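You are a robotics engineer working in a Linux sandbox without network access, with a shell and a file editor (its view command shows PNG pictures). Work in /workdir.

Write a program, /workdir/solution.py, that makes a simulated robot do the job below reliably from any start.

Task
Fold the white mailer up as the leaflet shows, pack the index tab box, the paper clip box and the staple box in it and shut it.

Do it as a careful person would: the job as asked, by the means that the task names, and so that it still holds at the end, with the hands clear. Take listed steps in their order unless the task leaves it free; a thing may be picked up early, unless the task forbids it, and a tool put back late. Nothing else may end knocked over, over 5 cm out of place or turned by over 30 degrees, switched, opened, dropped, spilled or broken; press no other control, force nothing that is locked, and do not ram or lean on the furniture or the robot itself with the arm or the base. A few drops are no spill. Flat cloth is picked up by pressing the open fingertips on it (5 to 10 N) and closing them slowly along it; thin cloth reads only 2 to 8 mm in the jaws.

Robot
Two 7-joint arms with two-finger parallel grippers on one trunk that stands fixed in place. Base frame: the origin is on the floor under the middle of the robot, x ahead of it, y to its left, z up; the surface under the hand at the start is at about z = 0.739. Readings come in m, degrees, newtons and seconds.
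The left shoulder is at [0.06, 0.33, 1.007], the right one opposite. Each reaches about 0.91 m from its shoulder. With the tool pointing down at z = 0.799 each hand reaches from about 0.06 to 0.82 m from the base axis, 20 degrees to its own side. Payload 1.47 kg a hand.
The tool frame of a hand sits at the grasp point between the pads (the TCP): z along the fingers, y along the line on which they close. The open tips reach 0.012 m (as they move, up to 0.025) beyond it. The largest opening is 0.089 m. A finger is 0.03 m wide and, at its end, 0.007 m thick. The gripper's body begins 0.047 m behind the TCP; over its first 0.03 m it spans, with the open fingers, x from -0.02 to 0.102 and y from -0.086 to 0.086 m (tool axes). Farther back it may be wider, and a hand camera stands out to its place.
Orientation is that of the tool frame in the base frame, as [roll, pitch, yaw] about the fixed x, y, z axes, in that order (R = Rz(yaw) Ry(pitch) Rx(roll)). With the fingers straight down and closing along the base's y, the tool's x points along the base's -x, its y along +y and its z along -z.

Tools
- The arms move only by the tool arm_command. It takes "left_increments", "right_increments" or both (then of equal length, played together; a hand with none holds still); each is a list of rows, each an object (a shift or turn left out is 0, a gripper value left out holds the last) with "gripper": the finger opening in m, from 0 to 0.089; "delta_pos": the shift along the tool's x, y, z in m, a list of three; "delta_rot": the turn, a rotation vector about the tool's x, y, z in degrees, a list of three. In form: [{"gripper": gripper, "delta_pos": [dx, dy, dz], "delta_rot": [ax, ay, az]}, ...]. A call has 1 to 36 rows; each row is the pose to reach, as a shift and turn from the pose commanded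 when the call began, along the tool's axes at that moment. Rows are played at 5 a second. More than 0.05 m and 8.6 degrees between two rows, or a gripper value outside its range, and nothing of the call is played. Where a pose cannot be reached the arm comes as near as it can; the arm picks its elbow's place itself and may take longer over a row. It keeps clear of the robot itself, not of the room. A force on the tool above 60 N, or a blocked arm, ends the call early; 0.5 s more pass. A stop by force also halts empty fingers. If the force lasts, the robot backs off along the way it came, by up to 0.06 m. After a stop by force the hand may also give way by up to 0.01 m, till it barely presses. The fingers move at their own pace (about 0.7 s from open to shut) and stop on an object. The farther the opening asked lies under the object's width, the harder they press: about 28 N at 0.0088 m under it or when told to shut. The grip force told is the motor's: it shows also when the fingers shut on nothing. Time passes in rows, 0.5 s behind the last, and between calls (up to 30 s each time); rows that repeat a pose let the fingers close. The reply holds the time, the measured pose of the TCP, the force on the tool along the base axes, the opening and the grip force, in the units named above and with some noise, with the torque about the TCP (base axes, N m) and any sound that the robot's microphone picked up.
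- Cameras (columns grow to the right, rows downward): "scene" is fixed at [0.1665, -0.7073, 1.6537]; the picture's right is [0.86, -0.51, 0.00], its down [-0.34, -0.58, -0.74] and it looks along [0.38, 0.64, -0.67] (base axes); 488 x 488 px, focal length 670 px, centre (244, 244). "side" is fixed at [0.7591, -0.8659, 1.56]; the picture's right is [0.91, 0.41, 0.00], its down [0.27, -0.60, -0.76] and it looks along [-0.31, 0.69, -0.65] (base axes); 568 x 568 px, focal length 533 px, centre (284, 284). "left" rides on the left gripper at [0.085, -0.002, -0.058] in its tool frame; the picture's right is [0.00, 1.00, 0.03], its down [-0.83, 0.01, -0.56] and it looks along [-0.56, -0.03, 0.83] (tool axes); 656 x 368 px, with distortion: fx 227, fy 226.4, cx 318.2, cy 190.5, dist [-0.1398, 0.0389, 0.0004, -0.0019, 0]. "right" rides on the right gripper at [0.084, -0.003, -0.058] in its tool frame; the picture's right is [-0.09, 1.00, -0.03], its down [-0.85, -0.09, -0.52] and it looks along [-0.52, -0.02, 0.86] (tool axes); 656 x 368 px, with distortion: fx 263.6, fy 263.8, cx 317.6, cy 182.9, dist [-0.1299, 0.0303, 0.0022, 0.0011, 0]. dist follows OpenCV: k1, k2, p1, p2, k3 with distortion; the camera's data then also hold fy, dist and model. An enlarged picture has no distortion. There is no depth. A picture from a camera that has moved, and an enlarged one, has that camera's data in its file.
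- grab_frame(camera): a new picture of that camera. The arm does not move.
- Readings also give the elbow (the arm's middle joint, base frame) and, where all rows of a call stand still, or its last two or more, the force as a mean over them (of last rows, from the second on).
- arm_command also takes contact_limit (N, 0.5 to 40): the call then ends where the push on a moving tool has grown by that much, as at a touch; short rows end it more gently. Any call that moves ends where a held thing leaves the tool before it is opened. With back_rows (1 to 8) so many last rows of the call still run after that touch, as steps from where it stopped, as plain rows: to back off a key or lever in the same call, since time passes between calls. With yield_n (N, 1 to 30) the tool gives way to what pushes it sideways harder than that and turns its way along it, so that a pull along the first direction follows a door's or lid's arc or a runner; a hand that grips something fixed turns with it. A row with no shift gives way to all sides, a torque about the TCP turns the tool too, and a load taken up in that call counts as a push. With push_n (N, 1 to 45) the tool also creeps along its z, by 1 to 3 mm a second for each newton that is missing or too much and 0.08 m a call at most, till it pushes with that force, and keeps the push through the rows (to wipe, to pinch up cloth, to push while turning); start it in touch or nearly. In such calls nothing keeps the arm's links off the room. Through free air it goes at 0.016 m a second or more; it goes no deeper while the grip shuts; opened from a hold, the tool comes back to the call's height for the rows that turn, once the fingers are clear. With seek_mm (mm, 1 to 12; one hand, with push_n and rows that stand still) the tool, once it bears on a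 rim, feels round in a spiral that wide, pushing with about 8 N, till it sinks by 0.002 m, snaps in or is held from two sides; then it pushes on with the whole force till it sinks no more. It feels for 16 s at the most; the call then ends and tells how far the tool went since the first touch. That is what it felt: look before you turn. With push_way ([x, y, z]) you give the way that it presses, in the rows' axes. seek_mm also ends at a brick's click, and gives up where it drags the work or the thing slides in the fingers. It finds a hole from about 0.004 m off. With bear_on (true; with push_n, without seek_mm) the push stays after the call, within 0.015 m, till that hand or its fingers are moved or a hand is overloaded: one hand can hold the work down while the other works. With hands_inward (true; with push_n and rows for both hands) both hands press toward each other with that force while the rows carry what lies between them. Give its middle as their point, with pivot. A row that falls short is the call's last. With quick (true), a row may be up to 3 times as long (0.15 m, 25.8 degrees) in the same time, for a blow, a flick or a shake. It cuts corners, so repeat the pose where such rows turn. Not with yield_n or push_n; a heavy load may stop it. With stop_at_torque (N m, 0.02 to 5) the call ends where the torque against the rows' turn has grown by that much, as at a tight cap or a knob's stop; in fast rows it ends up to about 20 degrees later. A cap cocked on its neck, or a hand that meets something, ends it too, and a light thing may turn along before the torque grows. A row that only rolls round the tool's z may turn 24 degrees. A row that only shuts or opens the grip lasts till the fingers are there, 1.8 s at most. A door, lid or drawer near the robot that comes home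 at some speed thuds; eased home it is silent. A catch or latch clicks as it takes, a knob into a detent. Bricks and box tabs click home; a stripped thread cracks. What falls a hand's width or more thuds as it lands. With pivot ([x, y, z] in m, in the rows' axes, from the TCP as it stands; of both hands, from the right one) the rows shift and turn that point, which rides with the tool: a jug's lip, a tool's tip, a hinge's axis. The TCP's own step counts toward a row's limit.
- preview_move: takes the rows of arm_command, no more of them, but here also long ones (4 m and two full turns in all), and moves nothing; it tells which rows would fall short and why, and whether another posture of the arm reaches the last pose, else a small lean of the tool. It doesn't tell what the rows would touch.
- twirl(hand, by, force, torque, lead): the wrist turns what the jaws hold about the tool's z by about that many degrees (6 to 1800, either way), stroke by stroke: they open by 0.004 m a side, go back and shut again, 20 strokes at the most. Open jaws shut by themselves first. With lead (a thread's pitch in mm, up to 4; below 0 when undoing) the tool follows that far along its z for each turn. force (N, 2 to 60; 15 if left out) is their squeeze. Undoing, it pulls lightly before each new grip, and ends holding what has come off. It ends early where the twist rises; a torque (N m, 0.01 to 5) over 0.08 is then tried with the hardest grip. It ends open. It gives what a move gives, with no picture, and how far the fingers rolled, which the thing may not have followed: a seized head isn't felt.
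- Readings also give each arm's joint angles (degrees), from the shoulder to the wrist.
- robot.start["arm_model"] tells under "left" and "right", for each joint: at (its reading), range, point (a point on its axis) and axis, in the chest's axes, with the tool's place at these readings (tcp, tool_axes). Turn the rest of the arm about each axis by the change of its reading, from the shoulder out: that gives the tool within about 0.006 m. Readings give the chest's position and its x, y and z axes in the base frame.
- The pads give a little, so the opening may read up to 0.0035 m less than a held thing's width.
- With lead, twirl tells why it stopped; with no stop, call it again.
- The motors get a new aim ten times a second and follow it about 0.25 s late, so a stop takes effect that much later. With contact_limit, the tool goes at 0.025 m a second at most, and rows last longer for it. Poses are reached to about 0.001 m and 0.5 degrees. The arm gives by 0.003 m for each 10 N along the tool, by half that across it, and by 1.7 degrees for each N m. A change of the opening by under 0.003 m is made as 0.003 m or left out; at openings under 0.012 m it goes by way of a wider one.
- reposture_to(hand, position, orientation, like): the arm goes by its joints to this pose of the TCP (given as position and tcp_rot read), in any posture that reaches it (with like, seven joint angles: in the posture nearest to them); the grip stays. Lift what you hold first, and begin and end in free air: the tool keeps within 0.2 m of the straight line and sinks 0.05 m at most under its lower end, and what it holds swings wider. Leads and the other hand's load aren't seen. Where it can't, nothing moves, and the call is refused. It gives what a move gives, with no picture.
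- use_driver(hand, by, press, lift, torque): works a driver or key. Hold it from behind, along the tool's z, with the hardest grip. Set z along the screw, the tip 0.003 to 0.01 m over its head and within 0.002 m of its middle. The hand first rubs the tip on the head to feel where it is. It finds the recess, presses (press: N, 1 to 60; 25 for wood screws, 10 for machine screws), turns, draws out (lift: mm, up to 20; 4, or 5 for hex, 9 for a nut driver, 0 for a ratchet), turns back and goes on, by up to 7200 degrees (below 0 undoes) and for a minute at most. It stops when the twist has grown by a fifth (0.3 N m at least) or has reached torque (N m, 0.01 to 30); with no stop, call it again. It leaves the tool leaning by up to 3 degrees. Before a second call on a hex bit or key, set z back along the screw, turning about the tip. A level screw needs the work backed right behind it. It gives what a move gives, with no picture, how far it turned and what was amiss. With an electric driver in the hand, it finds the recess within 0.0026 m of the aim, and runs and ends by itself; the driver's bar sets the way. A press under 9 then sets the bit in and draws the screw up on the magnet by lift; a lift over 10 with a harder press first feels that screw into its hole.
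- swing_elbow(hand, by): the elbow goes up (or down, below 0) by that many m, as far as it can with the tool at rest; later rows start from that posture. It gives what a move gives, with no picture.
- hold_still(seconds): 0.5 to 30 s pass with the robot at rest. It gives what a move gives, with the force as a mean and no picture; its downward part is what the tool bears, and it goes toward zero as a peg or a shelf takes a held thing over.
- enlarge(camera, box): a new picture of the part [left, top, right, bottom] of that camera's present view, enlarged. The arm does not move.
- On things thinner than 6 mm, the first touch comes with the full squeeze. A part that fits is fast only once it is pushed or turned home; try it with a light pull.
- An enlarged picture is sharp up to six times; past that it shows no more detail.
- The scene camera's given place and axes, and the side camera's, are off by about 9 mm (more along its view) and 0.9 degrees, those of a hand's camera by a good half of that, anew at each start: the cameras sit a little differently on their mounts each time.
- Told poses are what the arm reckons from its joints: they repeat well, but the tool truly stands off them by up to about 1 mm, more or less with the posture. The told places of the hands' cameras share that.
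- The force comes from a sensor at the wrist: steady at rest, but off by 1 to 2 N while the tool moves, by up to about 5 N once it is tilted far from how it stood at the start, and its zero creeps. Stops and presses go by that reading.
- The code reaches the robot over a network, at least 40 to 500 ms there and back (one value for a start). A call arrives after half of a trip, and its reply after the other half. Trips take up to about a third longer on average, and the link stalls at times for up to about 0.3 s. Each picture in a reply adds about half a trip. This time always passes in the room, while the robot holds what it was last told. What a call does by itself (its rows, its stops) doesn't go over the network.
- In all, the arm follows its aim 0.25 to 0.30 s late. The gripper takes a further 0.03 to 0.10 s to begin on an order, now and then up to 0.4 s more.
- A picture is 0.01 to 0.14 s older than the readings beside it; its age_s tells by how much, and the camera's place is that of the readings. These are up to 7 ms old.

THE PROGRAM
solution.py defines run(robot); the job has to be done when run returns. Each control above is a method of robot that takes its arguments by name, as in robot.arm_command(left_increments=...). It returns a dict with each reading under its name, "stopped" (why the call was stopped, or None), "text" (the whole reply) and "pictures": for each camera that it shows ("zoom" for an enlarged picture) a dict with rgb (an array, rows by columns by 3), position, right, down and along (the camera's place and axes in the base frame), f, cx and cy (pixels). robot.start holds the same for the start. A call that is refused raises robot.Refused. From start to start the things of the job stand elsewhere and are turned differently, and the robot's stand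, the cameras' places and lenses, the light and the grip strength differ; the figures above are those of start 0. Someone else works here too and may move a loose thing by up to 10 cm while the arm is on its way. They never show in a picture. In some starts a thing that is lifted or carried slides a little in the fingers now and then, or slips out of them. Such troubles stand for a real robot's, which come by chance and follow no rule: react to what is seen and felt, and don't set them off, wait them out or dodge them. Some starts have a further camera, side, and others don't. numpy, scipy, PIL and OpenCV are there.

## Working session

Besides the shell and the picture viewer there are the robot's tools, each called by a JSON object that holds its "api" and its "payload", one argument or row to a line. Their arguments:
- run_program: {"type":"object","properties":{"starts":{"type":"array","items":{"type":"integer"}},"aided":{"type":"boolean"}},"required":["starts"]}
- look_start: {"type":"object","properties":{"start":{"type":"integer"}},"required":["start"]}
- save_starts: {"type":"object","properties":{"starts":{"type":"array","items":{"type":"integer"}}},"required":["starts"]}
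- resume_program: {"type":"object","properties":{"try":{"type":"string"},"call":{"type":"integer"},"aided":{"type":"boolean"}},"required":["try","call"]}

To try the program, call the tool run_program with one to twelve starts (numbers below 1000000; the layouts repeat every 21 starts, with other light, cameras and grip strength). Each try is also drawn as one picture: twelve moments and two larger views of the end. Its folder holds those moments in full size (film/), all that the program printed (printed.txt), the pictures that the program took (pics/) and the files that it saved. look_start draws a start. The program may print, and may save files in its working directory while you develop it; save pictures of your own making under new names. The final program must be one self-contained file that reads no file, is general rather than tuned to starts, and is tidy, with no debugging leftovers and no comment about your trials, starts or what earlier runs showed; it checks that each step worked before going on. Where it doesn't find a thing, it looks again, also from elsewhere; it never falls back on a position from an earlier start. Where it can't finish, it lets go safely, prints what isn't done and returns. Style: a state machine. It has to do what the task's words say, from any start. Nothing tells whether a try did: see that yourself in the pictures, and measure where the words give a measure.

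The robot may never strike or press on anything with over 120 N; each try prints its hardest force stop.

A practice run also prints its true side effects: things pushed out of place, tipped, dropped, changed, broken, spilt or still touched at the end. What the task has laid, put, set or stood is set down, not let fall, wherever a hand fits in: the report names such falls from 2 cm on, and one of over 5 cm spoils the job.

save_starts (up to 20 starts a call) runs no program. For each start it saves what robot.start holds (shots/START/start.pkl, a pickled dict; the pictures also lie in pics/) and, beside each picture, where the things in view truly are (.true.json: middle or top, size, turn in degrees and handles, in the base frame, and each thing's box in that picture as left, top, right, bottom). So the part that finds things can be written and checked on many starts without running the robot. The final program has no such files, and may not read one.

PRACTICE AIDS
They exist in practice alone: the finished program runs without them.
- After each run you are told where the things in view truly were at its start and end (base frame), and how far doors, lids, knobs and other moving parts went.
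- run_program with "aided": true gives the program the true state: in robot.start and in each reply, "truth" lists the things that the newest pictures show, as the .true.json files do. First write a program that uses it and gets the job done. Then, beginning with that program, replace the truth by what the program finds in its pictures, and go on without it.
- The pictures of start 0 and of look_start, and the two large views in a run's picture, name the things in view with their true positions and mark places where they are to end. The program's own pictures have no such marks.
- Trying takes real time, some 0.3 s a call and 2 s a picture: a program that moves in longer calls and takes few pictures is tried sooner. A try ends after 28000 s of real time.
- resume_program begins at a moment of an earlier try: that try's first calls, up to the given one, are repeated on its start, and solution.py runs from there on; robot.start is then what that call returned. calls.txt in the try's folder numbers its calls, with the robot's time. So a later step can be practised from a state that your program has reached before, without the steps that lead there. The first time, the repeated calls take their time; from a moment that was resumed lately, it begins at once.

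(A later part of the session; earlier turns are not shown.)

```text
truly, at the end (base frame, m): white mailer middle [0.433, -0.001, 0.739], turned 90.0 degrees; index tab box middle [0.432, 0.0, 0.748], turned 180.0 degrees; white mailer inside top [0.429, -0.001, 0.74], turned 90.0 degrees; paper clip box middle [0.432, 0.0, 0.765], turned 0.0 degrees; staple box middle [0.429, 0.0, 0.781], turned 180.0 degrees; white mailer left wall top middle [0.433, -0.091, 0.804], turned to 93.9 degrees (shut 90.0, open 0.0); white mailer right wall top middle [0.433, 0.089, 0.804], turned to 92.9 degrees (shut 90.0, open 0.0); white mailer left front ear middle [0.463, -0.091, 0.77], turned to 89.5 degrees (shut 90.0, open 0.0); white mailer right front ear middle [0.464, 0.089, 0.77], turned to 89.5 degrees (shut 90.0, open 0.0); white mailer left outer wall middle [0.433, -0.094, 0.772], turned to 89.6 degrees (shut 90.0, open 0.0); white mailer right outer wall middle [0.433, 0.093, 0.772], turned to 89.6 degrees (shut 90.0, open 0.0); white mailer left inner wall middle [0.433, -0.087, 0.771], turned to 85.4 degrees (shut 90.0, open 0.0); white mailer left lid wing middle [0.431, -0.083, 0.778], turned to 89.0 degrees (shut 90.0, open 0.0); white mailer right inner wall middle [0.433, 0.086, 0.772], turned to 86.5 degrees (shut 90.0, open 0.0); white mailer right lid wing middle [0.432, 0.082, 0.778], turned to 89.1 degrees (shut 90.0, open 0.0); white mailer left back ear middle [0.403, -0.091, 0.77], turned to 89.5 degrees (shut 90.0, open 0.0)
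truly, parts that move: white mailer left inner wall turns from 90 (shut) to 0 (open) degrees: 0 at the start, 0 to 107.5 on the way, 85.4 at the end; white mailer left wall top turns from 90 (shut) to 0 (open) degrees: 0 at the start, 0 to 99.1 on the way, 93.9 at the end; white mailer tuck flap turns from 90 (shut) to 0 (open) degrees: -0 at the start, -1.9 to 109.7 on the way, 88.2 at the end; white mailer lid turns from 90 (shut) to 0 (open) degrees: -0 at the start, -8.3 to 91.4 on the way, 91.4 at the end; white mailer left lid wing turns from 90 (shut) to 0 (open) degrees: 0 at the start, 0 to 97.4 on the way, 89 at the end; white mailer left outer wall turns from 90 (shut) to 0 (open) degrees: -0 at the start, -0.1 to 90.5 on the way, 89.6 at the end; white mailer left back ear turns from 90 (shut) to 0 (open) degrees: 0 at the start, -18 to 169.5 on the way, 89.5 at the end; white mailer left front ear turns from 90 (shut) to 0 (open) degrees: -0 at the start, -15.8 to 172 on the way, 89.5 at the end
The mailer is folded, packed and shut.

start 327: the program ran to its end; ended at 1356 s after 918 calls; force stops 0; side effects: none; picture: runs/121_start327/film.png
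truly, at the start (base frame, m): white mailer middle [0.513, 0.039, 0.737], turned -90.0 degrees; index tab box middle [0.878, -0.277, 0.743], turned -166.0 degrees; white mailer inside top [0.517, 0.039, 0.739], turned -90.0 degrees; paper clip box middle [0.651, -0.209, 0.744], turned 108.0 degrees; staple box middle [0.388, 0.296, 0.744], turned -135.0 degrees; white mailer left front ear middle [0.428, 0.153, 0.737], turned to -0.0 degrees (shut 90.0, open 0.0); white mailer left wall top middle [0.513, 0.201, 0.737], turned to 0.0 degrees (shut 90.0, open 0.0); white mailer left inner wall middle [0.513, 0.236, 0.737], turned to 0.0 degrees (shut 90.0, open 0.0); white mailer left outer wall middle [0.513, 0.165, 0.737], turned to -0.0 degrees (shut 90.0, open 0.0); white mailer right inner wall middle [0.513, -0.158, 0.737], turned to 0.0 degrees (shut 90.0, open 0.0); white mailer right wall top middle [0.513, -0.123, 0.737], turned to 0.0 degrees (shut 90.0, open 0.0); white mailer front wall middle [0.427, 0.039, 0.737], turned to 0.0 degrees (shut 90.0, open 0.0); white mailer right outer wall middle [0.513, -0.087, 0.737], turned to -0.0 degrees (shut 90.0, open 0.0); white mailer right front ear middle [0.428, -0.075, 0.737], turned to -0.0 degrees (shut 90.0, open 0.0); white mailer left back ear middle [0.598, 0.152, 0.737], turned to 0.0 degrees (shut 90.0, open 0.0); white mailer right back ear middle [0.598, -0.075, 0.737], turned to 0.0 degrees (shut 90.0, open 0.0)
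truly, at the end (base frame, m): white mailer middle [0.45, 0.003, 0.737], turned 81.0 degrees; index tab box middle [0.452, 0.003, 0.746], turned 171.0 degrees; white mailer inside top [0.446, 0.004, 0.739], turned 81.0 degrees; paper clip box middle [0.447, 0.003, 0.762], turned -9.0 degrees; staple box middle [0.447, 0.003, 0.779], turned 171.0 degrees; white mailer right wall top middle [0.464, 0.092, 0.802], turned to 93.5 degrees (shut 90.0, open 0.0); white mailer left wall top middle [0.436, -0.086, 0.802], turned to 93.7 degrees (shut 90.0, open 0.0); white mailer right front ear middle [0.494, 0.088, 0.769], turned to 89.5 degrees (shut 90.0, open 0.0); white mailer right lid wing middle [0.464, 0.084, 0.784], turned to 88.9 degrees (shut 90.0, open 0.0); white mailer left front ear middle [0.466, -0.09, 0.769], turned to 89.5 degrees (shut 90.0, open 0.0); white mailer right outer wall middle [0.464, 0.096, 0.77], turned to 89.6 degrees (shut 90.0, open 0.0); white mailer left lid wing middle [0.439, -0.079, 0.784], turned to 88.9 degrees (shut 90.0, open 0.0); white mailer left outer wall middle [0.435, -0.089, 0.77], turned to 89.6 degrees (shut 90.0, open 0.0); white mailer right inner wall middle [0.463, 0.089, 0.77], turned to 85.9 degrees (shut 90.0, open 0.0); white mailer left inner wall middle [0.436, -0.082, 0.77], turned to 85.6 degrees (shut 90.0, open 0.0); white mailer right back ear middle [0.434, 0.097, 0.768], turned to 89.5 degrees (shut 90.0, open 0.0)
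truly, parts that move: white mailer left front ear turns from 90 (shut) to 0 (open) degrees: -0 at the start, -15.3 to 172 on the way, 89.5 at the end; white mailer left wall top turns from 90 (shut) to 0 (open) degrees: 0 at the start, 0 to 99.2 on the way, 93.7 at the end; white mailer left inner wall turns from 90 (shut) to 0 (open) degrees: 0 at the start, 0 to 108 on the way, 85.6 at the end; white mailer left outer wall turns from 90 (shut) to 0 (open) degrees: -0 at the start, -0.1 to 90.5 on the way, 89.6 at the end; white mailer right inner wall turns from 90 (shut) to 0 (open) degrees: 0 at the start, 0 to 110 on the way, 85.9 at the end; white mailer right wall top turns from 90 (shut) to 0 (open) degrees: 0 at the start, 0 to 99 on the way, 93.5 at the end; white mailer front wall turns from 90 (shut) to 0 (open) degrees: 0 at the start, 0 to 143.8 on the way, 89.4 at the end; white mailer right outer wall turns from 90 (shut) to 0 (open) degrees: -0 at the start, -0.1 to 90.4 on the way, 89.6 at the end
Could not pack the index tab box: it is not seen in its place.
Could not pack the index tab box: the jaws did not get round the index tab box.
Could not pack the index tab box: the jaws did not get round the index tab box.
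Could not pack the index tab box: the jaws did not get round the index tab box.
Could not press the lid home: the panel lid stands at 84 degrees.
Could not press the lid home: the panel lid stands at 84 degrees.
Could not press the lid home: the panel lid stands at 84 degrees.
Could not press the lid home: the panel lid stands at 84 degrees.
Could not press the lid home: the panel lid stands at 84 degrees.
Could not press the lid home: the panel lid stands at 84 degrees.
Not done: press the lid home.

start 328: the program ran to its end; ended at 823 s after 545 calls; force stops 0; side effects: none; picture: runs/121_start328/film.png
truly, at the start (base frame, m): white mailer middle [0.62, -0.024, 0.74], turned 144.0 degrees; index tab box middle [0.562, 0.354, 0.746], turned -103.0 degrees; white mailer inside top [0.618, -0.028, 0.742], turned 144.0 degrees; paper clip box middle [0.707, -0.211, 0.747], turned -171.0 degrees; staple box middle [0.611, -0.335, 0.747], turned -94.0 degrees; white mailer right inner wall middle [0.46, 0.09, 0.74], turned to 0.0 degrees (shut 90.0, open 0.0); white mailer right wall top middle [0.489, 0.07, 0.74], turned to 0.0 degrees (shut 90.0, open 0.0); white mailer right outer wall middle [0.518, 0.049, 0.74], turned to -0.0 degrees (shut 90.0, open 0.0); white mailer right front ear middle [0.577, 0.111, 0.74], turned to -0.0 degrees (shut 90.0, open 0.0); white mailer right back ear middle [0.478, -0.027, 0.74], turned to 0.0 degrees (shut 90.0, open 0.0); white mailer tuck flap middle [0.473, -0.23, 0.74], turned to -0.0 degrees (shut 90.0, open 0.0); white mailer lid middle [0.52, -0.164, 0.74], turned to -0.0 degrees (shut 90.0, open 0.0); white mailer right lid wing middle [0.434, -0.102, 0.74], turned to 0.0 degrees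 (shut 90.0, open 0.0); white mailer front wall middle [0.671, 0.046, 0.74], turned to 0.0 degrees (shut 90.0, open 0.0); white mailer left lid wing middle [0.607, -0.225, 0.74], turned to 0.0 degrees (shut 90.0, open 0.0); white mailer back wall middle [0.57, -0.095, 0.74], turned to -0.0 degrees (shut 90.0, open 0.0)
truly, at the end (base frame, m): white mailer middle [0.441, 0.001, 0.74], turned 90.0 degrees; index tab box middle [0.439, 0.002, 0.749], turned 180.0 degrees; white mailer inside top [0.437, 0.001, 0.742], turned 90.0 degrees; paper clip box middle [0.437, 0.001, 0.765], turned 180.0 degrees; staple box middle [0.439, 0.002, 0.782], turned 179.0 degrees; white mailer left wall top middle [0.441, -0.089, 0.805], turned to 93.7 degrees (shut 90.0, open 0.0); white mailer right wall top middle [0.442, 0.092, 0.805], turned to 92.6 degrees (shut 90.0, open 0.0); white mailer left front ear middle [0.472, -0.089, 0.772], turned to 89.5 degrees (shut 90.0, open 0.0); white mailer right front ear middle [0.472, 0.092, 0.772], turned to 89.5 degrees (shut 90.0, open 0.0); white mailer left outer wall middle [0.441, -0.092, 0.773], turned to 89.6 degrees (shut 90.0, open 0.0); white mailer right outer wall middle [0.442, 0.095, 0.773], turned to 89.6 degrees (shut 90.0, open 0.0); white mailer left inner wall middle [0.441, -0.085, 0.773], turned to 85.7 degrees (shut 90.0, open 0.0); white mailer left lid wing middle [0.44, -0.081, 0.779], turned to 89.0 degrees (shut 90.0, open 0.0); white mailer right inner wall middle [0.442, 0.088, 0.773], turned to 86.8 degrees (shut 90.0, open 0.0); white mailer right lid wing middle [0.44, 0.084, 0.779], turned to 89.1 degrees (shut 90.0, open 0.0); white mailer left back ear middle [0.412, -0.089, 0.771], turned to 89.5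 degrees (shut 90.0, open 0.0)
truly, parts that move: white mailer right inner wall turns from 90 (shut) to 0 (open) degrees: 0 at the start, 0 to 108.8 on the way, 86.8 at the end; white mailer right wall top turns from 90 (shut) to 0 (open) degrees: 0 at the start, 0 to 99.1 on the way, 92.6 at the end; white mailer right outer wall turns from 90 (shut) to 0 (open) degrees: -0 at the start, -0.1 to 90.5 on the way, 89.6 at the end; white mailer right front ear turns from 90 (shut) to 0 (open) degrees: -0 at the start, -18.9 to 172 on the way, 89.5 at the end; white mailer right back ear turns from 90 (shut) to 0 (open) degrees: 0 at the start, -19.1 to 169.8 on the way, 89.5 at the end; white mailer tuck flap turns from 90 (shut) to 0 (open) degrees: -0 at the start, -2 to 111.5 on the way, 88.2 at the end; white mailer lid turns from 90 (shut) to 0 (open) degrees: -0 at the start, -9.3 to 91.4 on the way, 91.4 at the end; white mailer right lid wing turns from 90 (shut) to 0 (open) degrees: 0 at the start, 0 to 97.8 on the way, 89.1 at the end
The mailer is folded, packed and shut.

start 329: the program ran to its end; ended at 984 s after 605 calls; force stops 0; side effects: none; picture: runs/121_start329/film.png
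truly, at the start (base frame, m): white mailer middle [0.558, 0.147, 0.746], turned 135.0 degrees; index tab box middle [0.694, -0.142, 0.752], turned -158.0 degrees; white mailer inside top [0.555, 0.144, 0.748], turned 135.0 degrees; paper clip box middle [0.811, -0.004, 0.754], turned 24.0 degrees; staple box middle [0.713, 0.35, 0.753], turned -49.0 degrees; white mailer right wall top middle [0.443, 0.261, 0.746], turned to 0.0 degrees (shut 90.0, open 0.0); white mailer right back ear middle [0.417, 0.167, 0.746], turned to 0.0 degrees (shut 90.0, open 0.0); white mailer right inner wall middle [0.418, 0.286, 0.746], turned to 0.0 degrees (shut 90.0, open 0.0); white mailer right outer wall middle [0.468, 0.236, 0.746], turned to -0.0 degrees (shut 90.0, open 0.0); white mailer right lid wing middle [0.362, 0.1, 0.746], turned to 0.0 degrees (shut 90.0, open 0.0); white mailer right front ear middle [0.537, 0.287, 0.746], turned to -0.0 degrees (shut 90.0, open 0.0); white mailer back wall middle [0.497, 0.085, 0.746], turned to -0.0 degrees (shut 90.0, open 0.0); white mailer lid middle [0.437, 0.025, 0.746], turned to -0.0 degrees (shut 90.0, open 0.0); white mailer front wall middle [0.618, 0.208, 0.746], turned to 0.0 degrees (shut 90.0, open 0.0); white mailer tuck flap middle [0.38, -0.033, 0.746], turned to -0.0 degrees (shut 90.0, open 0.0); white mailer left back ear middle [0.579, 0.006, 0.746], turned to 0.0 degrees (shut 90.0, open 0.0)
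truly, at the end (base frame, m): white mailer middle [0.443, 0.0, 0.746], turned 90.0 degrees; index tab box middle [0.438, -0.001, 0.755], turned 179.0 degrees; white mailer inside top [0.439, 0.0, 0.748], turned 90.0 degrees; paper clip box middle [0.437, -0.001, 0.772], turned 0.0 degrees; staple box middle [0.439, -0.001, 0.789], turned 0.0 degrees; white mailer left wall top middle [0.443, -0.091, 0.811], turned to 93.7 degrees (shut 90.0, open 0.0); white mailer right wall top middle [0.443, 0.09, 0.811], turned to 91.9 degrees (shut 90.0, open 0.0); white mailer right front ear middle [0.474, 0.09, 0.778], turned to 89.5 degrees (shut 90.0, open 0.0); white mailer left front ear middle [0.473, -0.09, 0.778], turned to 89.7 degrees (shut 90.0, open 0.0); white mailer left outer wall middle [0.443, -0.094, 0.779], turned to 89.6 degrees (shut 90.0, open 0.0); white mailer right outer wall middle [0.443, 0.093, 0.779], turned to 89.6 degrees (shut 90.0, open 0.0); white mailer left inner wall middle [0.443, -0.087, 0.779], turned to 85.7 degrees (shut 90.0, open 0.0); white mailer left lid wing middle [0.441, -0.083, 0.785], turned to 89.0 degrees (shut 90.0, open 0.0); white mailer right inner wall middle [0.443, 0.086, 0.779], turned to 87.4 degrees (shut 90.0, open 0.0); white mailer right lid wing middle [0.442, 0.082, 0.785], turned to 89.1 degrees (shut 90.0, open 0.0); white mailer left back ear middle [0.413, -0.09, 0.777], turned to 89.5 degrees (shut 90.0, open 0.0)
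truly, parts that move: white mailer right wall top turns from 90 (shut) to 0 (open) degrees: 0 at the start, 0 to 98.9 on the way, 91.9 at the end; white mailer right back ear turns from 90 (shut) to 0 (open) degrees: 0 at the start, -21.3 to 171.7 on the way, 89.5 at the end; white mailer right inner wall turns from 90 (shut) to 0 (open) degrees: 0 at the start, 0 to 104 on the way, 87.4 at the end; white mailer right outer wall turns from 90 (shut) to 0 (open) degrees: -0 at the start, -0.1 to 90.5 on the way, 89.6 at the end; white mailer right lid wing turns from 90 (shut) to 0 (open) degrees: 0 at the start, 0 to 97 on the way, 89.1 at the end; white mailer right front ear turns from 90 (shut) to 0 (open) degrees: -0 at the start, -18.2 to 172 on the way, 89.5 at the end; white mailer back wall turns from 90 (shut) to 0 (open) degrees: -0 at the start, -0 to 145.4 on the way, 91.2 at the end; white mailer lid turns from 90 (shut) to 0 (open) degrees: -0 at the start, -8.4 to 91.4 on the way, 91.4 at the end
The mailer is folded, packed and shut.

start 330: the program ran to its end; ended at 1118 s after 596 calls; force stops 0; side effects: none; picture: runs/121_start330/film.png
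truly, at the start (base frame, m): white mailer middle [0.524, 0.028, 0.734], turned -107.0 degrees; index tab box middle [0.409, 0.287, 0.74], turned -8.0 degrees; white mailer inside top [0.528, 0.027, 0.735], turned -107.0 degrees; paper clip box middle [0.665, -0.225, 0.74], turned -91.0 degrees; staple box middle [0.515, -0.324, 0.741], turned 157.0 degrees; white mailer right inner wall middle [0.465, -0.16, 0.734], turned to 0.0 degrees (shut 90.0, open 0.0); white mailer left front ear middle [0.477, 0.162, 0.734], turned to -0.0 degrees (shut 90.0, open 0.0); white mailer right wall top middle [0.476, -0.127, 0.734], turned to 0.0 degrees (shut 90.0, open 0.0); white mailer left outer wall middle [0.562, 0.148, 0.734], turned to -0.0 degrees (shut 90.0, open 0.0); white mailer right outer wall middle [0.487, -0.092, 0.734], turned to -0.0 degrees (shut 90.0, open 0.0); white mailer left wall top middle [0.573, 0.182, 0.734], turned to 0.0 degrees (shut 90.0, open 0.0); white mailer front wall middle [0.442, 0.054, 0.734], turned to 0.0 degrees (shut 90.0, open 0.0); white mailer right front ear middle [0.409, -0.055, 0.734], turned to -0.0 degrees (shut 90.0, open 0.0); white mailer left inner wall middle [0.584, 0.216, 0.734], turned to 0.0 degrees (shut 90.0, open 0.0); white mailer right back ear middle [0.572, -0.106, 0.734], turned to 0.0 degrees (shut 90.0, open 0.0); white mailer left back ear middle [0.64, 0.111, 0.734], turned to 0.0 degrees (shut 90.0, open 0.0)
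truly, at the end (base frame, m): white mailer middle [0.435, -0.002, 0.734], turned 89.0 degrees; index tab box middle [0.43, -0.001, 0.743], turned 0.0 degrees; white mailer inside top [0.431, -0.002, 0.735], turned 89.0 degrees; paper clip box middle [0.429, -0.002, 0.759], turned 179.0 degrees; staple box middle [0.432, -0.002, 0.776], turned 179.0 degrees; white mailer left wall top middle [0.434, -0.092, 0.798], turned to 93.7 degrees (shut 90.0, open 0.0); white mailer right wall top middle [0.436, 0.088, 0.798], turned to 93.3 degrees (shut 90.0, open 0.0); white mailer left front ear middle [0.465, -0.092, 0.765], turned to 89.5 degrees (shut 90.0, open 0.0); white mailer right front ear middle [0.467, 0.088, 0.765], turned to 89.5 degrees (shut 90.0, open 0.0); white mailer left outer wall middle [0.434, -0.095, 0.766], turned to 89.6 degrees (shut 90.0, open 0.0); white mailer right outer wall middle [0.437, 0.092, 0.766], turned to 89.6 degrees (shut 90.0, open 0.0); white mailer left inner wall middle [0.434, -0.088, 0.766], turned to 85.7 degrees (shut 90.0, open 0.0); white mailer left lid wing middle [0.433, -0.084, 0.772], turned to 89.0 degrees (shut 90.0, open 0.0); white mailer right inner wall middle [0.436, 0.085, 0.766], turned to 86.1 degrees (shut 90.0, open 0.0); white mailer right lid wing middle [0.435, 0.081, 0.772], turned to 89.1 degrees (shut 90.0, open 0.0); white mailer left back ear middle [0.405, -0.092, 0.764], turned to 89.5 degrees (shut 90.0, open 0.0)
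truly, parts that move: white mailer right inner wall turns from 90 (shut) to 0 (open) degrees: 0 at the start, 0 to 108.9 on the way, 86.1 at the end; white mailer left front ear turns from 90 (shut) to 0 (open) degrees: -0 at the start, -17.2 to 172 on the way, 89.5 at the end; white mailer right wall top turns from 90 (shut) to 0 (open) degrees: 0 at the start, 0 to 98.9 on the way, 93.3 at the end; white mailer left outer wall turns from 90 (shut) to 0 (open) degrees: -0 at the start, -0.1 to 90.5 on the way, 89.6 at the end; white mailer right outer wall turns from 90 (shut) to 0 (open) degrees: -0 at the start, -0.1 to 90.4 on the way, 89.6 at the end; white mailer left wall top turns from 90 (shut) to 0 (open) degrees: 0 at the start, 0 to 99.3 on the way, 93.7 at the end; white mailer front wall turns from 90 (shut) to 0 (open) degrees: 0 at the start, 0 to 144.3 on the way, 89.2 at the end; white mailer right front ear turns from 90 (shut) to 0 (open) degrees: -0 at the start, -17.2 to 172 on the way, 89.5 at the end
The mailer is folded, packed and shut.

start 331: the program ran to its end; ended at 1016 s after 579 calls; force stops 0; side effects: none; picture: runs/121_start331/film.png
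truly, at the start (base frame, m): white mailer middle [0.547, 0.064, 0.747], turned 75.0 degrees; index tab box middle [0.861, -0.062, 0.754], turned -39.0 degrees; white mailer inside top [0.543, 0.065, 0.749], turned 75.0 degrees; paper clip box middle [0.587, 0.354, 0.754], turned 56.0 degrees; staple box middle [0.793, -0.363, 0.754], turned -168.0 degrees; white mailer left inner wall middle [0.495, -0.126, 0.747], turned to 0.0 degrees (shut 90.0, open 0.0); white mailer left wall top middle [0.504, -0.092, 0.747], turned to 0.0 degrees (shut 90.0, open 0.0); white mailer left front ear middle [0.599, -0.068, 0.747], turned to -0.0 degrees (shut 90.0, open 0.0); white mailer left outer wall middle [0.514, -0.058, 0.747], turned to -0.0 degrees (shut 90.0, open 0.0); white mailer right lid wing middle [0.409, 0.211, 0.747], turned to 0.0 degrees (shut 90.0, open 0.0); white mailer right back ear middle [0.495, 0.196, 0.747], turned to 0.0 degrees (shut 90.0, open 0.0); white mailer lid middle [0.381, 0.109, 0.747], turned to -0.0 degrees (shut 90.0, open 0.0); white mailer back wall middle [0.463, 0.087, 0.747], turned to -0.0 degrees (shut 90.0, open 0.0); white mailer right outer wall middle [0.58, 0.185, 0.747], turned to -0.0 degrees (shut 90.0, open 0.0); white mailer right wall top middle [0.59, 0.22, 0.747], turned to 0.0 degrees (shut 90.0, open 0.0); white mailer left back ear middle [0.435, -0.023, 0.747], turned to 0.0 degrees (shut 90.0, open 0.0)
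truly, at the end (base frame, m): white mailer middle [0.445, -0.002, 0.747], turned 90.0 degrees; index tab box middle [0.443, -0.002, 0.757], turned 0.0 degrees; white mailer inside top [0.441, -0.002, 0.749], turned 90.0 degrees; paper clip box middle [0.445, -0.003, 0.774], turned 0.0 degrees; staple box middle [0.445, -0.003, 0.791], turned 180.0 degrees; white mailer left wall top middle [0.446, -0.092, 0.812], turned to 94.0 degrees (shut 90.0, open 0.0); white mailer right wall top middle [0.445, 0.088, 0.812], turned to 92.5 degrees (shut 90.0, open 0.0); white mailer left front ear middle [0.476, -0.092, 0.779], turned to 89.7 degrees (shut 90.0, open 0.0); white mailer right front ear middle [0.476, 0.088, 0.779], turned to 89.5 degrees (shut 90.0, open 0.0); white mailer left outer wall middle [0.446, -0.096, 0.78], turned to 89.6 degrees (shut 90.0, open 0.0); white mailer right outer wall middle [0.445, 0.091, 0.78], turned to 89.6 degrees (shut 90.0, open 0.0); white mailer left inner wall middle [0.446, -0.089, 0.78], turned to 85.8 degrees (shut 90.0, open 0.0); white mailer left lid wing middle [0.444, -0.085, 0.786], turned to 88.7 degrees (shut 90.0, open 0.0); white mailer right inner wall middle [0.445, 0.084, 0.78], turned to 86.9 degrees (shut 90.0, open 0.0); white mailer right lid wing middle [0.444, 0.08, 0.786], turned to 89.1 degrees (shut 90.0, open 0.0); white mailer left back ear middle [0.416, -0.092, 0.778], turned to 89.5 degrees (shut 90.0, open 0.0)
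truly, parts that move: white mailer left inner wall turns from 90 (shut) to 0 (open) degrees: 0 at the start, 0 to 109.1 on the way, 85.8 at the end; white mailer left wall top turns from 90 (shut) to 0 (open) degrees: 0 at the start, 0 to 99.1 on the way, 94 at the end; white mailer left front ear turns from 90 (shut) to 0 (open) degrees: -0 at the start, -20.4 to 172 on the way, 89.7 at the end; white mailer left outer wall turns from 90 (shut) to 0 (open) degrees: -0 at the start, -0.1 to 90.5 on the way, 89.6 at the end; white mailer right lid wing turns from 90 (shut) to 0 (open) degrees: 0 at the start, 0 to 97.1 on the way, 89.1 at the end; white mailer right back ear turns from 90 (shut) to 0 (open) degrees: 0 at the start, -22 to 172 on the way, 89.5 at the end; white mailer lid turns from 90 (shut) to 0 (open) degrees: -0 at the start, -9 to 91.4 on the way, 91.4 at the end; white mailer back wall turns from 90 (shut) to 0 (open) degrees: -0 at the start, -0 to 145.7 on the way, 91.2 at the end
The mailer is folded, packed and shut.

start 332: the program ran to its end; ended at 831 s after 564 calls; force stops 0; side effects: none; picture: runs/121_start332/film.png
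truly, at the start (base frame, m): white mailer middle [0.504, -0.1, 0.74], turned 166.0 degrees; index tab box middle [0.686, -0.351, 0.747], turned -90.0 degrees; white mailer inside top [0.503, -0.104, 0.741], turned 166.0 degrees; paper clip box middle [0.576, 0.343, 0.747], turned -55.0 degrees; staple box middle [0.801, -0.145, 0.746], turned 131.0 degrees; white mailer right lid wing middle [0.361, -0.242, 0.74], turned to 0.0 degrees (shut 90.0, open 0.0); white mailer right back ear middle [0.374, -0.156, 0.74], turned to 0.0 degrees (shut 90.0, open 0.0); white mailer lid middle [0.464, -0.267, 0.74], turned to -0.0 degrees (shut 90.0, open 0.0); white mailer back wall middle [0.484, -0.185, 0.74], turned to -0.0 degrees (shut 90.0, open 0.0); white mailer right front ear middle [0.414, 0.009, 0.74], turned to -0.0 degrees (shut 90.0, open 0.0); white mailer tuck flap middle [0.445, -0.346, 0.74], turned to -0.0 degrees (shut 90.0, open 0.0); white mailer right outer wall middle [0.382, -0.071, 0.74], turned to -0.0 degrees (shut 90.0, open 0.0); white mailer right wall top middle [0.347, -0.062, 0.74], turned to 0.0 degrees (shut 90.0, open 0.0); white mailer right inner wall middle [0.313, -0.054, 0.74], turned to 0.0 degrees (shut 90.0, open 0.0); white mailer left lid wing middle [0.567, -0.292, 0.74], turned to 0.0 degrees (shut 90.0, open 0.0); white mailer left back ear middle [0.595, -0.21, 0.74], turned to 0.0 degrees (shut 90.0, open 0.0)
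truly, at the end (base frame, m): white mailer middle [0.428, -0.002, 0.74], turned 89.0 degrees; index tab box middle [0.428, -0.003, 0.75], turned -1.0 degrees; white mailer inside top [0.424, -0.002, 0.741], turned 89.0 degrees; paper clip box middle [0.422, -0.002, 0.767], turned 0.0 degrees; staple box middle [0.425, -0.003, 0.783], turned -1.0 degrees; white mailer left wall top middle [0.427, -0.092, 0.805], turned to 93.8 degrees (shut 90.0, open 0.0); white mailer right wall top middle [0.429, 0.088, 0.805], turned to 93.1 degrees (shut 90.0, open 0.0); white mailer left front ear middle [0.458, -0.093, 0.771], turned to 89.5 degrees (shut 90.0, open 0.0); white mailer right front ear middle [0.459, 0.088, 0.771], turned to 89.5 degrees (shut 90.0, open 0.0); white mailer left outer wall middle [0.427, -0.096, 0.773], turned to 89.6 degrees (shut 90.0, open 0.0); white mailer right outer wall middle [0.429, 0.091, 0.773], turned to 89.6 degrees (shut 90.0, open 0.0); white mailer left inner wall middle [0.427, -0.089, 0.772], turned to 85.6 degrees (shut 90.0, open 0.0); white mailer left lid wing middle [0.426, -0.085, 0.779], turned to 89.0 degrees (shut 90.0, open 0.0); white mailer right inner wall middle [0.429, 0.084, 0.773], turned to 86.3 degrees (shut 90.0, open 0.0); white mailer right lid wing middle [0.427, 0.08, 0.779], turned to 89.1 degrees (shut 90.0, open 0.0); white mailer left back ear middle [0.398, -0.092, 0.771], turned to 89.5 degrees (shut 90.0, open 0.0)
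truly, parts that move: white mailer right lid wing turns from 90 (shut) to 0 (open) degrees: 0 at the start, 0 to 97.2 on the way, 89.1 at the end; white mailer right back ear turns from 90 (shut) to 0 (open) degrees: 0 at the start, -12.7 to 172 on the way, 89.5 at the end; white mailer lid turns from 90 (shut) to 0 (open) degrees: -0 at the start, -8.4 to 91.4 on the way, 91.4 at the end; white mailer back wall turns from 90 (shut) to 0 (open) degrees: -0 at the start, -0 to 142.6 on the way, 91.2 at the end; white mailer right front ear turns from 90 (shut) to 0 (open) degrees: -0 at the start, -10.9 to 172 on the way, 89.5 at the end; white mailer tuck flap turns from 90 (shut) to 0 (open) degrees: -0 at the start, -1.7 to 110.8 on the way, 88.2 at the end; white mailer right outer wall turns from 90 (shut) to 0 (open) degrees: -0 at the start, -0.1 to 90.4 on the way, 89.6 at the end; white mailer right wall top turns from 90 (shut) to 0 (open) degrees: 0 at the start, 0 to 98.3 on the way, 93.1 at the end
Could not lift the back wall: it has slipped off the finger.
The mailer is folded, packed and shut.
```

```bash
cd /workdir && ls && cmp solution.py bak/solution_121.py && echo same && cat src/g_pack.py
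```

```text
__pycache__
bak
dev
pics
runs
shots
solution.py
src
start0
same


# ---------------------------------------------------------------- the small boxes

CARRY = 0.035                           # how far a box is lifted on its way over the desk
SPARE, GRIP = 0.022, -0.001             # the opening less a box's width, on the way to it and holding it
PACK_LEAN = 6                           # keeps the wrist off the open lid
CAMERA_BLOCK = ((0.02, -0.025, -0.13), (0.125, 0.025, -0.04))


class Grasp(namedtuple('Grasp', 'side camera lean tilt offset')):
    """A way to take a box: the camera's bearing from its length, the wrist's lean towards the
    camera and its tilt across, and the fingers' offset towards the camera."""

    def width(self, box):
        return box.size[0 if self.camera % 180 else 1]

    def pose(self, box, spare=0, lift=0):
        turn = rot(UP, self.camera)
        R = turn @ rot(X, self.tilt) @ hand_axes(0, self.lean, 0)
        z = (0.002 if self.tilt else 0.0045) + FINGER[0] * abs(R[2, 0]) + (self.width(box) / 2 + 0.012) * abs(R[2, 1])
        pose = box.pose(turn @ X * self.offset + UP * (z + lift), R, self.width(box))
        return pose._replace(g=min(pose.g + spare, WIDEST))


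PACKING_GRASPS = [Grasp(side, camera, PACK_LEAN, 0, 0.012) for side, camera in product(SIDES, (0, 180))]
ALL_GRASPS = [Grasp(side, camera, lean, tilt, offset * np.sign(lean)) for side, camera, lean, tilt, offset in product(
    SIDES, (0, 90, 180, 270), (20, 10, 0, -10, -20, -30, -40, -50, -56), (0, -8, 8), (-0.008, 0.012))]


def best_grasp(scene, hands, box, grasps):
    """The easiest of these grasps that is within reach and clear of the other things, or None."""
    others = [scene.mailer] + [other for other in scene.boxes.values() if other.name != box.name]
    points = np.concatenate([thing.edges()[0] for thing in others])
    points = points[points[:, 2] > scene.mailer['z'] + 0.005]
    costs = {}
    for grasp in grasps:
        arm, pose = hands[grasp.side], grasp.pose(box, SPARE)
        if not arm.reaches(pose) or grasp.width(box) > 0.076:
            continue
        local, blocks = (points - pose.p) @ pose.R, [*hand_blocks(pose.g), CAMERA_BLOCK]
        if not any(((local > low) & (local < high)).all(axis=1).any() for low, high in blocks):
            stretch, roll = arm.strain(pose)
            room = scene.plan.read(scene.margin, pose.p + np.array([X * 0.11, Y * 0.08, Y * -0.08]) @ pose.R.T).min()
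            costs[grasp] = (abs(grasp.lean) / 30 + abs(grasp.tilt) / 4 + grasp.camera % 180 / 120 + roll / 150
                            + 5 * abs(stretch - 0.3) + 15 * abs(grasp.offset) + 30 * max(0, 0.04 - room))
    return min(costs, key=costs.get, default=None)


def parking_place(scene, hands, box, grasp):
    """The box on the nearest free patch of desk from where it can be packed later."""
    plan, arm = scene.plan, hands[grasp.side]
    apart = plan.distance_to(other.outline() for other in scene.boxes.values() if other.name != box.name)
    radius = norm(box.size[:2]) / 2
    lack = (np.maximum(radius + 0.048 - work_zone(scene), 0) + np.maximum(radius + 0.055 - apart, 0)
            + np.maximum(radius + 0.03 - scene.margin, 0) * 2)[::2, ::2].ravel()
    places = plan.points[::2, ::2].reshape(-1, 3)
    for place in places[np.argsort(norm(places - box.origin) + 30 * lack)]:
        turn = bearing(place - arm.shoulder) - bearing(box.origin - arm.shoulder)
        parked = box.altered(dict(zip('xyz', place), yaw=box['yaw'] + turn))
        out = min(norm((place - hands[side].shoulder)[:2]) for side in SIDES)
        if 0.3 < out < 0.65 and arm.reaches(grasp.pose(parked)):
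            return parked
    raise Failure('there is no room to put the %s aside' % box.name)


def rest(side):
    return Pose(np.array([0.38, side * 0.42, 1.0]), hand_axes(0), 0)


def round_tray(scene, side, goal):
    """A hand's way to a pose before the tray, from wherever it is beside or behind it."""
    mailer, arm = scene.mailer, scene.hands[side]
    x, y, _ = mailer.to_own(arm.aim.p)
    out = 0.27 * (side if abs(x) < 0.1 else np.sign(x))
    aside = [arm.shifted(mailer.axes @ X * (out - x))] if abs(x) < 0.25 and y > -0.05 else []
    corner = [goal._replace(p=np.r_[mailer.to_base([out, -0.16, 0])[:2], goal.p[2]])] if y > -0.15 else []
    return aside + corner + [goal]


def reach_for(scene, hands, name, grasps):
    """Bring open jaws round a box, and follow it if it is moved. Returns the grasp, or None."""
    def has_stayed():
        found = scene.boxes[name]
        found.state['yaw'] = box['yaw'] + wrap(2 * (found['yaw'] - box['yaw'])) / 2
        return norm(found.to_base(X / 20) - box.to_base(X / 20)) < 0.008

    grasp = None
    for _ in range(7):
        box = scene.boxes[name]
        last, grasp = grasp, grasp and best_grasp(scene, hands, box, [grasp]) or best_grasp(scene, hands, box, grasps)
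        if not grasp:
            return None
        side = grasp.side
        if grasp != last:
            scene.rise()
            hands.fly({-side: [rest(-side)]})
            hands.unwind(side, hands[side].drawn_in(grasp.pose(box, SPARE, scene.headroom() - box['z'])))
        hands.fly({side: [grasp.pose(box, SPARE, 0.05)]})
        if not scene.locate_box(name, hands.look(side)):
            scene.rise()
            grasp = None
            if not any(scene.locate_box(name, views) for views in scene.look_round()):
                raise Failure('the %s is not to be seen' % name)
        elif has_stayed():
            box = scene.boxes[name]
            hands.fly({side: [grasp.pose(box, SPARE, 0.022)]})
            blocked = hands.go(side, grasp.pose(box, SPARE), step=0.005, contact_limit=5)
            if scene.locate_box(name, hands.look(side)) and has_stayed() and not blocked:
                scene.boxes[name] = box.altered(dict(scale=max(box['scale'], scene.boxes[name]['scale'])))
                return grasp
            hands.fly({side: [grasp.pose(box, SPARE, 0.05)]})
    raise Failure('the jaws did not get round the %s' % name)


def pick_up(hands, box, grasp):
    """The jaws close in small steps till they just hold the box: their full squeeze crushes light cartons."""
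    arm, felt = hands[grasp.side], []
    for spare in np.arange(0.0033, -0.006, -0.0003):
        hands.go(grasp.side, *(grasp.pose(box, spare + more) for more in (0.004, 0, 0)))
        if felt or arm.squeeze > 0.5:
            felt.append(arm.squeeze > 1.4)
        if arm.squeeze > 4 or arm.squeeze > 1.4 and (len(felt) > 3 or sum(felt) > 1):
            box.state['scale'] *= (arm.aim.g - GRIP) / grasp.width(box)
            return hands.go(grasp.side, grasp.pose(box, GRIP, CARRY), step=0.015, carrying=True)
    raise Failure('the fingers missed the %s' % box.name)


def set_down(hands, box, grasp):
    """Lower the box till it bears on what is under it, and open the fingers."""
    arm = hands[grasp.side]
    hands.go(grasp.side, grasp.pose(box, GRIP, 0.007), step=0.015, carrying=True)
    hands.go(grasp.side, grasp.pose(box, GRIP, -0.005), step=0.0015, carrying=True, contact_limit=3)
    hands.go(grasp.side, arm.shifted(0, grasp.width(box) + 0.01))


def park(scene, hands, name):
    grasp = reach_for(scene, hands, name, ALL_GRASPS)
    if not grasp:
        raise Failure('the %s is out of reach' % name)
    box = scene.boxes[name]
    parked = parking_place(scene, hands, box, grasp)
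    pick_up(hands, box, grasp)
    parked.state['scale'] = box['scale']
    hands.go(grasp.side, grasp.pose(parked, GRIP, CARRY), carrying=True)
    set_down(hands, parked, grasp)
    scene.boxes[name] = parked
    hands.fly({grasp.side: [grasp.pose(parked, 0.01, 0.06)]})
    if not scene.locate_box(name, hands.look(grasp.side)):
        raise Failure('the %s is not where it was put' % name)


def make_room(scene, hands):
    """Move the boxes that lie where the blank or the hands have to go, or too far off to be packed."""
    for _ in range(6):
        zone = work_zone(scene)
        in_the_way = [box for box in scene.boxes.values() if scene.plan.read(zone, box.outline()).min() < 0.025
                      or not best_grasp(scene, hands, box, PACKING_GRASPS)]
        if not in_the_way:
            return scene.rise()
        park(scene, hands, max(in_the_way, key=lambda box: bool(best_grasp(scene, hands, box, ALL_GRASPS))).name)
    raise Failure('a box stays in the way')


def keep_order(scene, hands):
    """Between two steps: put aside a box that has come into the way of the folding, and draw a strayed mailer back."""
    folding = ('inner', -1) not in scene.mailer.locked
    names = intruders(scene) if folding else set()
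    if not names and not has_strayed(scene):
        return
    hands.let_go()
    if folding:
        scene.rise()
        for _ in scene.look_round():
            names |= intruders(scene)
    for name in sorted(names):
        if best_grasp(scene, hands, scene.boxes[name], ALL_GRASPS):
            park(scene, hands, name)
    scene.find_again()
    if has_strayed(scene):
        draw_mailer(scene, hands)


def stack_height(scene):
    return BOARD + sum(box['height'] * box['scale'] for box in scene.packed)


def in_tray(scene, box):
    return (abs(scene.mailer.to_own(box.origin)[:2]) < (0.08, 0.05)).all()


def lies_packed(scene, hands, name, side):
    """Look into the tray: does the box lie there, and leave the wings and the tuck flap their room?"""
    mailer = scene.mailer
    above = partial(mailer.pose, R=hand_axes(-90, PACK_LEAN, -90), g=0.06)
    hands.fly({side: [above([0, -0.03, 0.116])]})
    scene.locate()
    hands.fly({side: [above([0, -0.11, 0.166])]})
    for z in stack_height(scene), BOARD:
        likely = scene.boxes[name].altered(dict(zip('xyz', mailer.to_base(UP * z)), yaw=mailer['yaw'] + 90))
        box = find_box(likely, scene.views, mailer)
        if sureness(box, scene.views, mailer) > scene.SURE and in_tray(scene, box):
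            scene.boxes[name] = box
            x, y, _ = mailer.to_own(box.edges()[0]).T
            return abs(x).max() < 0.075 and y.min() > -0.048
    return False


def lower_into_tray(scene, hands, name, grasp):
    """Stack the held box in the middle of the tray, with its length from front to back."""
    mailer, box, side, floor = scene.mailer, scene.boxes[name], grasp.side, stack_height(scene)
    back = min(0.05 - box.size[0] / 2, 0.006)          # the tuck flap needs a gap at the front

    def at(y, z):
        return box.altered(dict(zip('xyz', mailer.to_base([0, y, z])), yaw=mailer['yaw'] - 90 - grasp.camera))

    if not in_tray(scene, box):
        way = round_tray(scene, side, grasp.pose(at(-0.13, CARRY), GRIP))
        hands.go(side, *way, grasp.pose(at(-0.12, 0.078), GRIP), carrying=True)
    for _ in range(3):
        hands.go(side, grasp.pose(at(-0.003, 0.078), GRIP), carrying=True)
        seen = at(-0.003, 0.078)
        held = seen.origin
        scene.locate()
        fit(seen, scene.views[SIDES.index(side):][:1], dict(x=0.004, y=0.004), (16, 8, 3), behind=mailer)
        grasp = grasp._replace(offset=grasp.offset + (seen.origin - held) @ mailer.axes[:, 1])
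        hands.go(side, grasp.pose(at(-0.001, 0.074), GRIP), step=0.01, carrying=True)
        touched = hands.go(side, grasp.pose(at(0, 0.055), GRIP), grasp.pose(at(back, floor + 0.007), GRIP),
                           step=0.005, carrying=True, contact_limit=8)
        if not touched or hands[side].tip()[2] < mailer['z'] + floor + 0.02:
            set_down(hands, at(back, floor), grasp)
            return hands.fly({side: [grasp.pose(at(y, z), 0.01) for y, z in ((back, floor + 0.02), (-0.005, 0.075))]})
    hands.go(side, *(grasp.pose(at(y, 0.078), GRIP) for y in (0, -0.16)), carrying=True)
    scene.boxes[name] = at(-0.16, 0)
    set_down(hands, scene.boxes[name], grasp)
    raise Failure('it catches on the tray')


def pack(scene, hands, name):
    if name in scene.carried:
        scene.turn_hands({1: scene.mailer.pose([0.2, -0.11, 0], hand_axes(-90))})
        hands.fly({1: [scene.mailer.pose([0, -0.11, 0.166], hand_axes(-90))]})
    if name not in scene.carried or not lies_packed(scene, hands, name, 1):
        grasp = reach_for(scene, hands, name, PACKING_GRASPS)
        if not grasp and not in_tray(scene, scene.boxes[name]):
            park(scene, hands, name)
            grasp = reach_for(scene, hands, name, PACKING_GRASPS)
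        if not grasp:
            raise Failure('it cannot be taken from above')
        pick_up(hands, scene.boxes[name], grasp)
        scene.carried.add(name)
        lower_into_tray(scene, hands, name, grasp)
        if not lies_packed(scene, hands, name, grasp.side):
            raise Failure('it is not seen in its place')
    scene.packed.append(scene.boxes[name])
```

```bash
cd /workdir && cat runs/121_start327/printed.txt; echo ----; cat runs/121_start323/printed.txt; ls runs/121_start327/pics | wc -l; cat /tmp/sheet.py
```

```text
Could not pack the index tab box: it is not seen in its place.
Could not pack the index tab box: the jaws did not get round the index tab box.
Could not pack the index tab box: the jaws did not get round the index tab box.
Could not pack the index tab box: the jaws did not get round the index tab box.
Could not press the lid home: the panel lid stands at 84 degrees.
Could not press the lid home: the panel lid stands at 84 degrees.
Could not press the lid home: the panel lid stands at 84 degrees.
Could not press the lid home: the panel lid stands at 84 degrees.
Could not press the lid home: the panel lid stands at 84 degrees.
Could not press the lid home: the panel lid stands at 84 degrees.
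Not done: press the lid home.
----
Could not pack the index tab box: the jaws did not get round the index tab box.
Could not pack the index tab box: the jaws did not get round the index tab box.
The mailer is folded, packed and shut.
472
import sys,glob,cv2,numpy as np,json
d=sys.argv[1]; a,b=int(sys.argv[2]),int(sys.argv[3]); cols=int(sys.argv[4]) if len(sys.argv)>4 else 4
fs=sorted(glob.glob('/workdir/runs/%s/pics/*.png'%d)); fs=[f for f in fs if 'left' in f or 'right' in f][a:b]
w=1600//cols; h=w*368//656; ims=[]
for f in fs:
    im=cv2.resize(cv2.imread(f),(w,h),interpolation=cv2.INTER_AREA); cv2.putText(im,f.split('/')[-1][:-4],(4,16),0,.55,(0,255,255),1); ims.append(im)
while len(ims)%cols: ims.append(ims[0]*0)
cv2.imwrite('/tmp/sheet.png',np.vstack([np.hstack(ims[i:i+cols]) for i in range(0,len(ims),cols)]))
```

```bash
cd /workdir && ls runs/121_start327/ ; ls runs/121_start327/pics/*.png | grep -E "left|right" | wc -l; python3 /tmp/sheet.py 121_start327 130 178 6
```

```text
calls.txt
film
film.png
pics
printed.txt
solution.py
234
```

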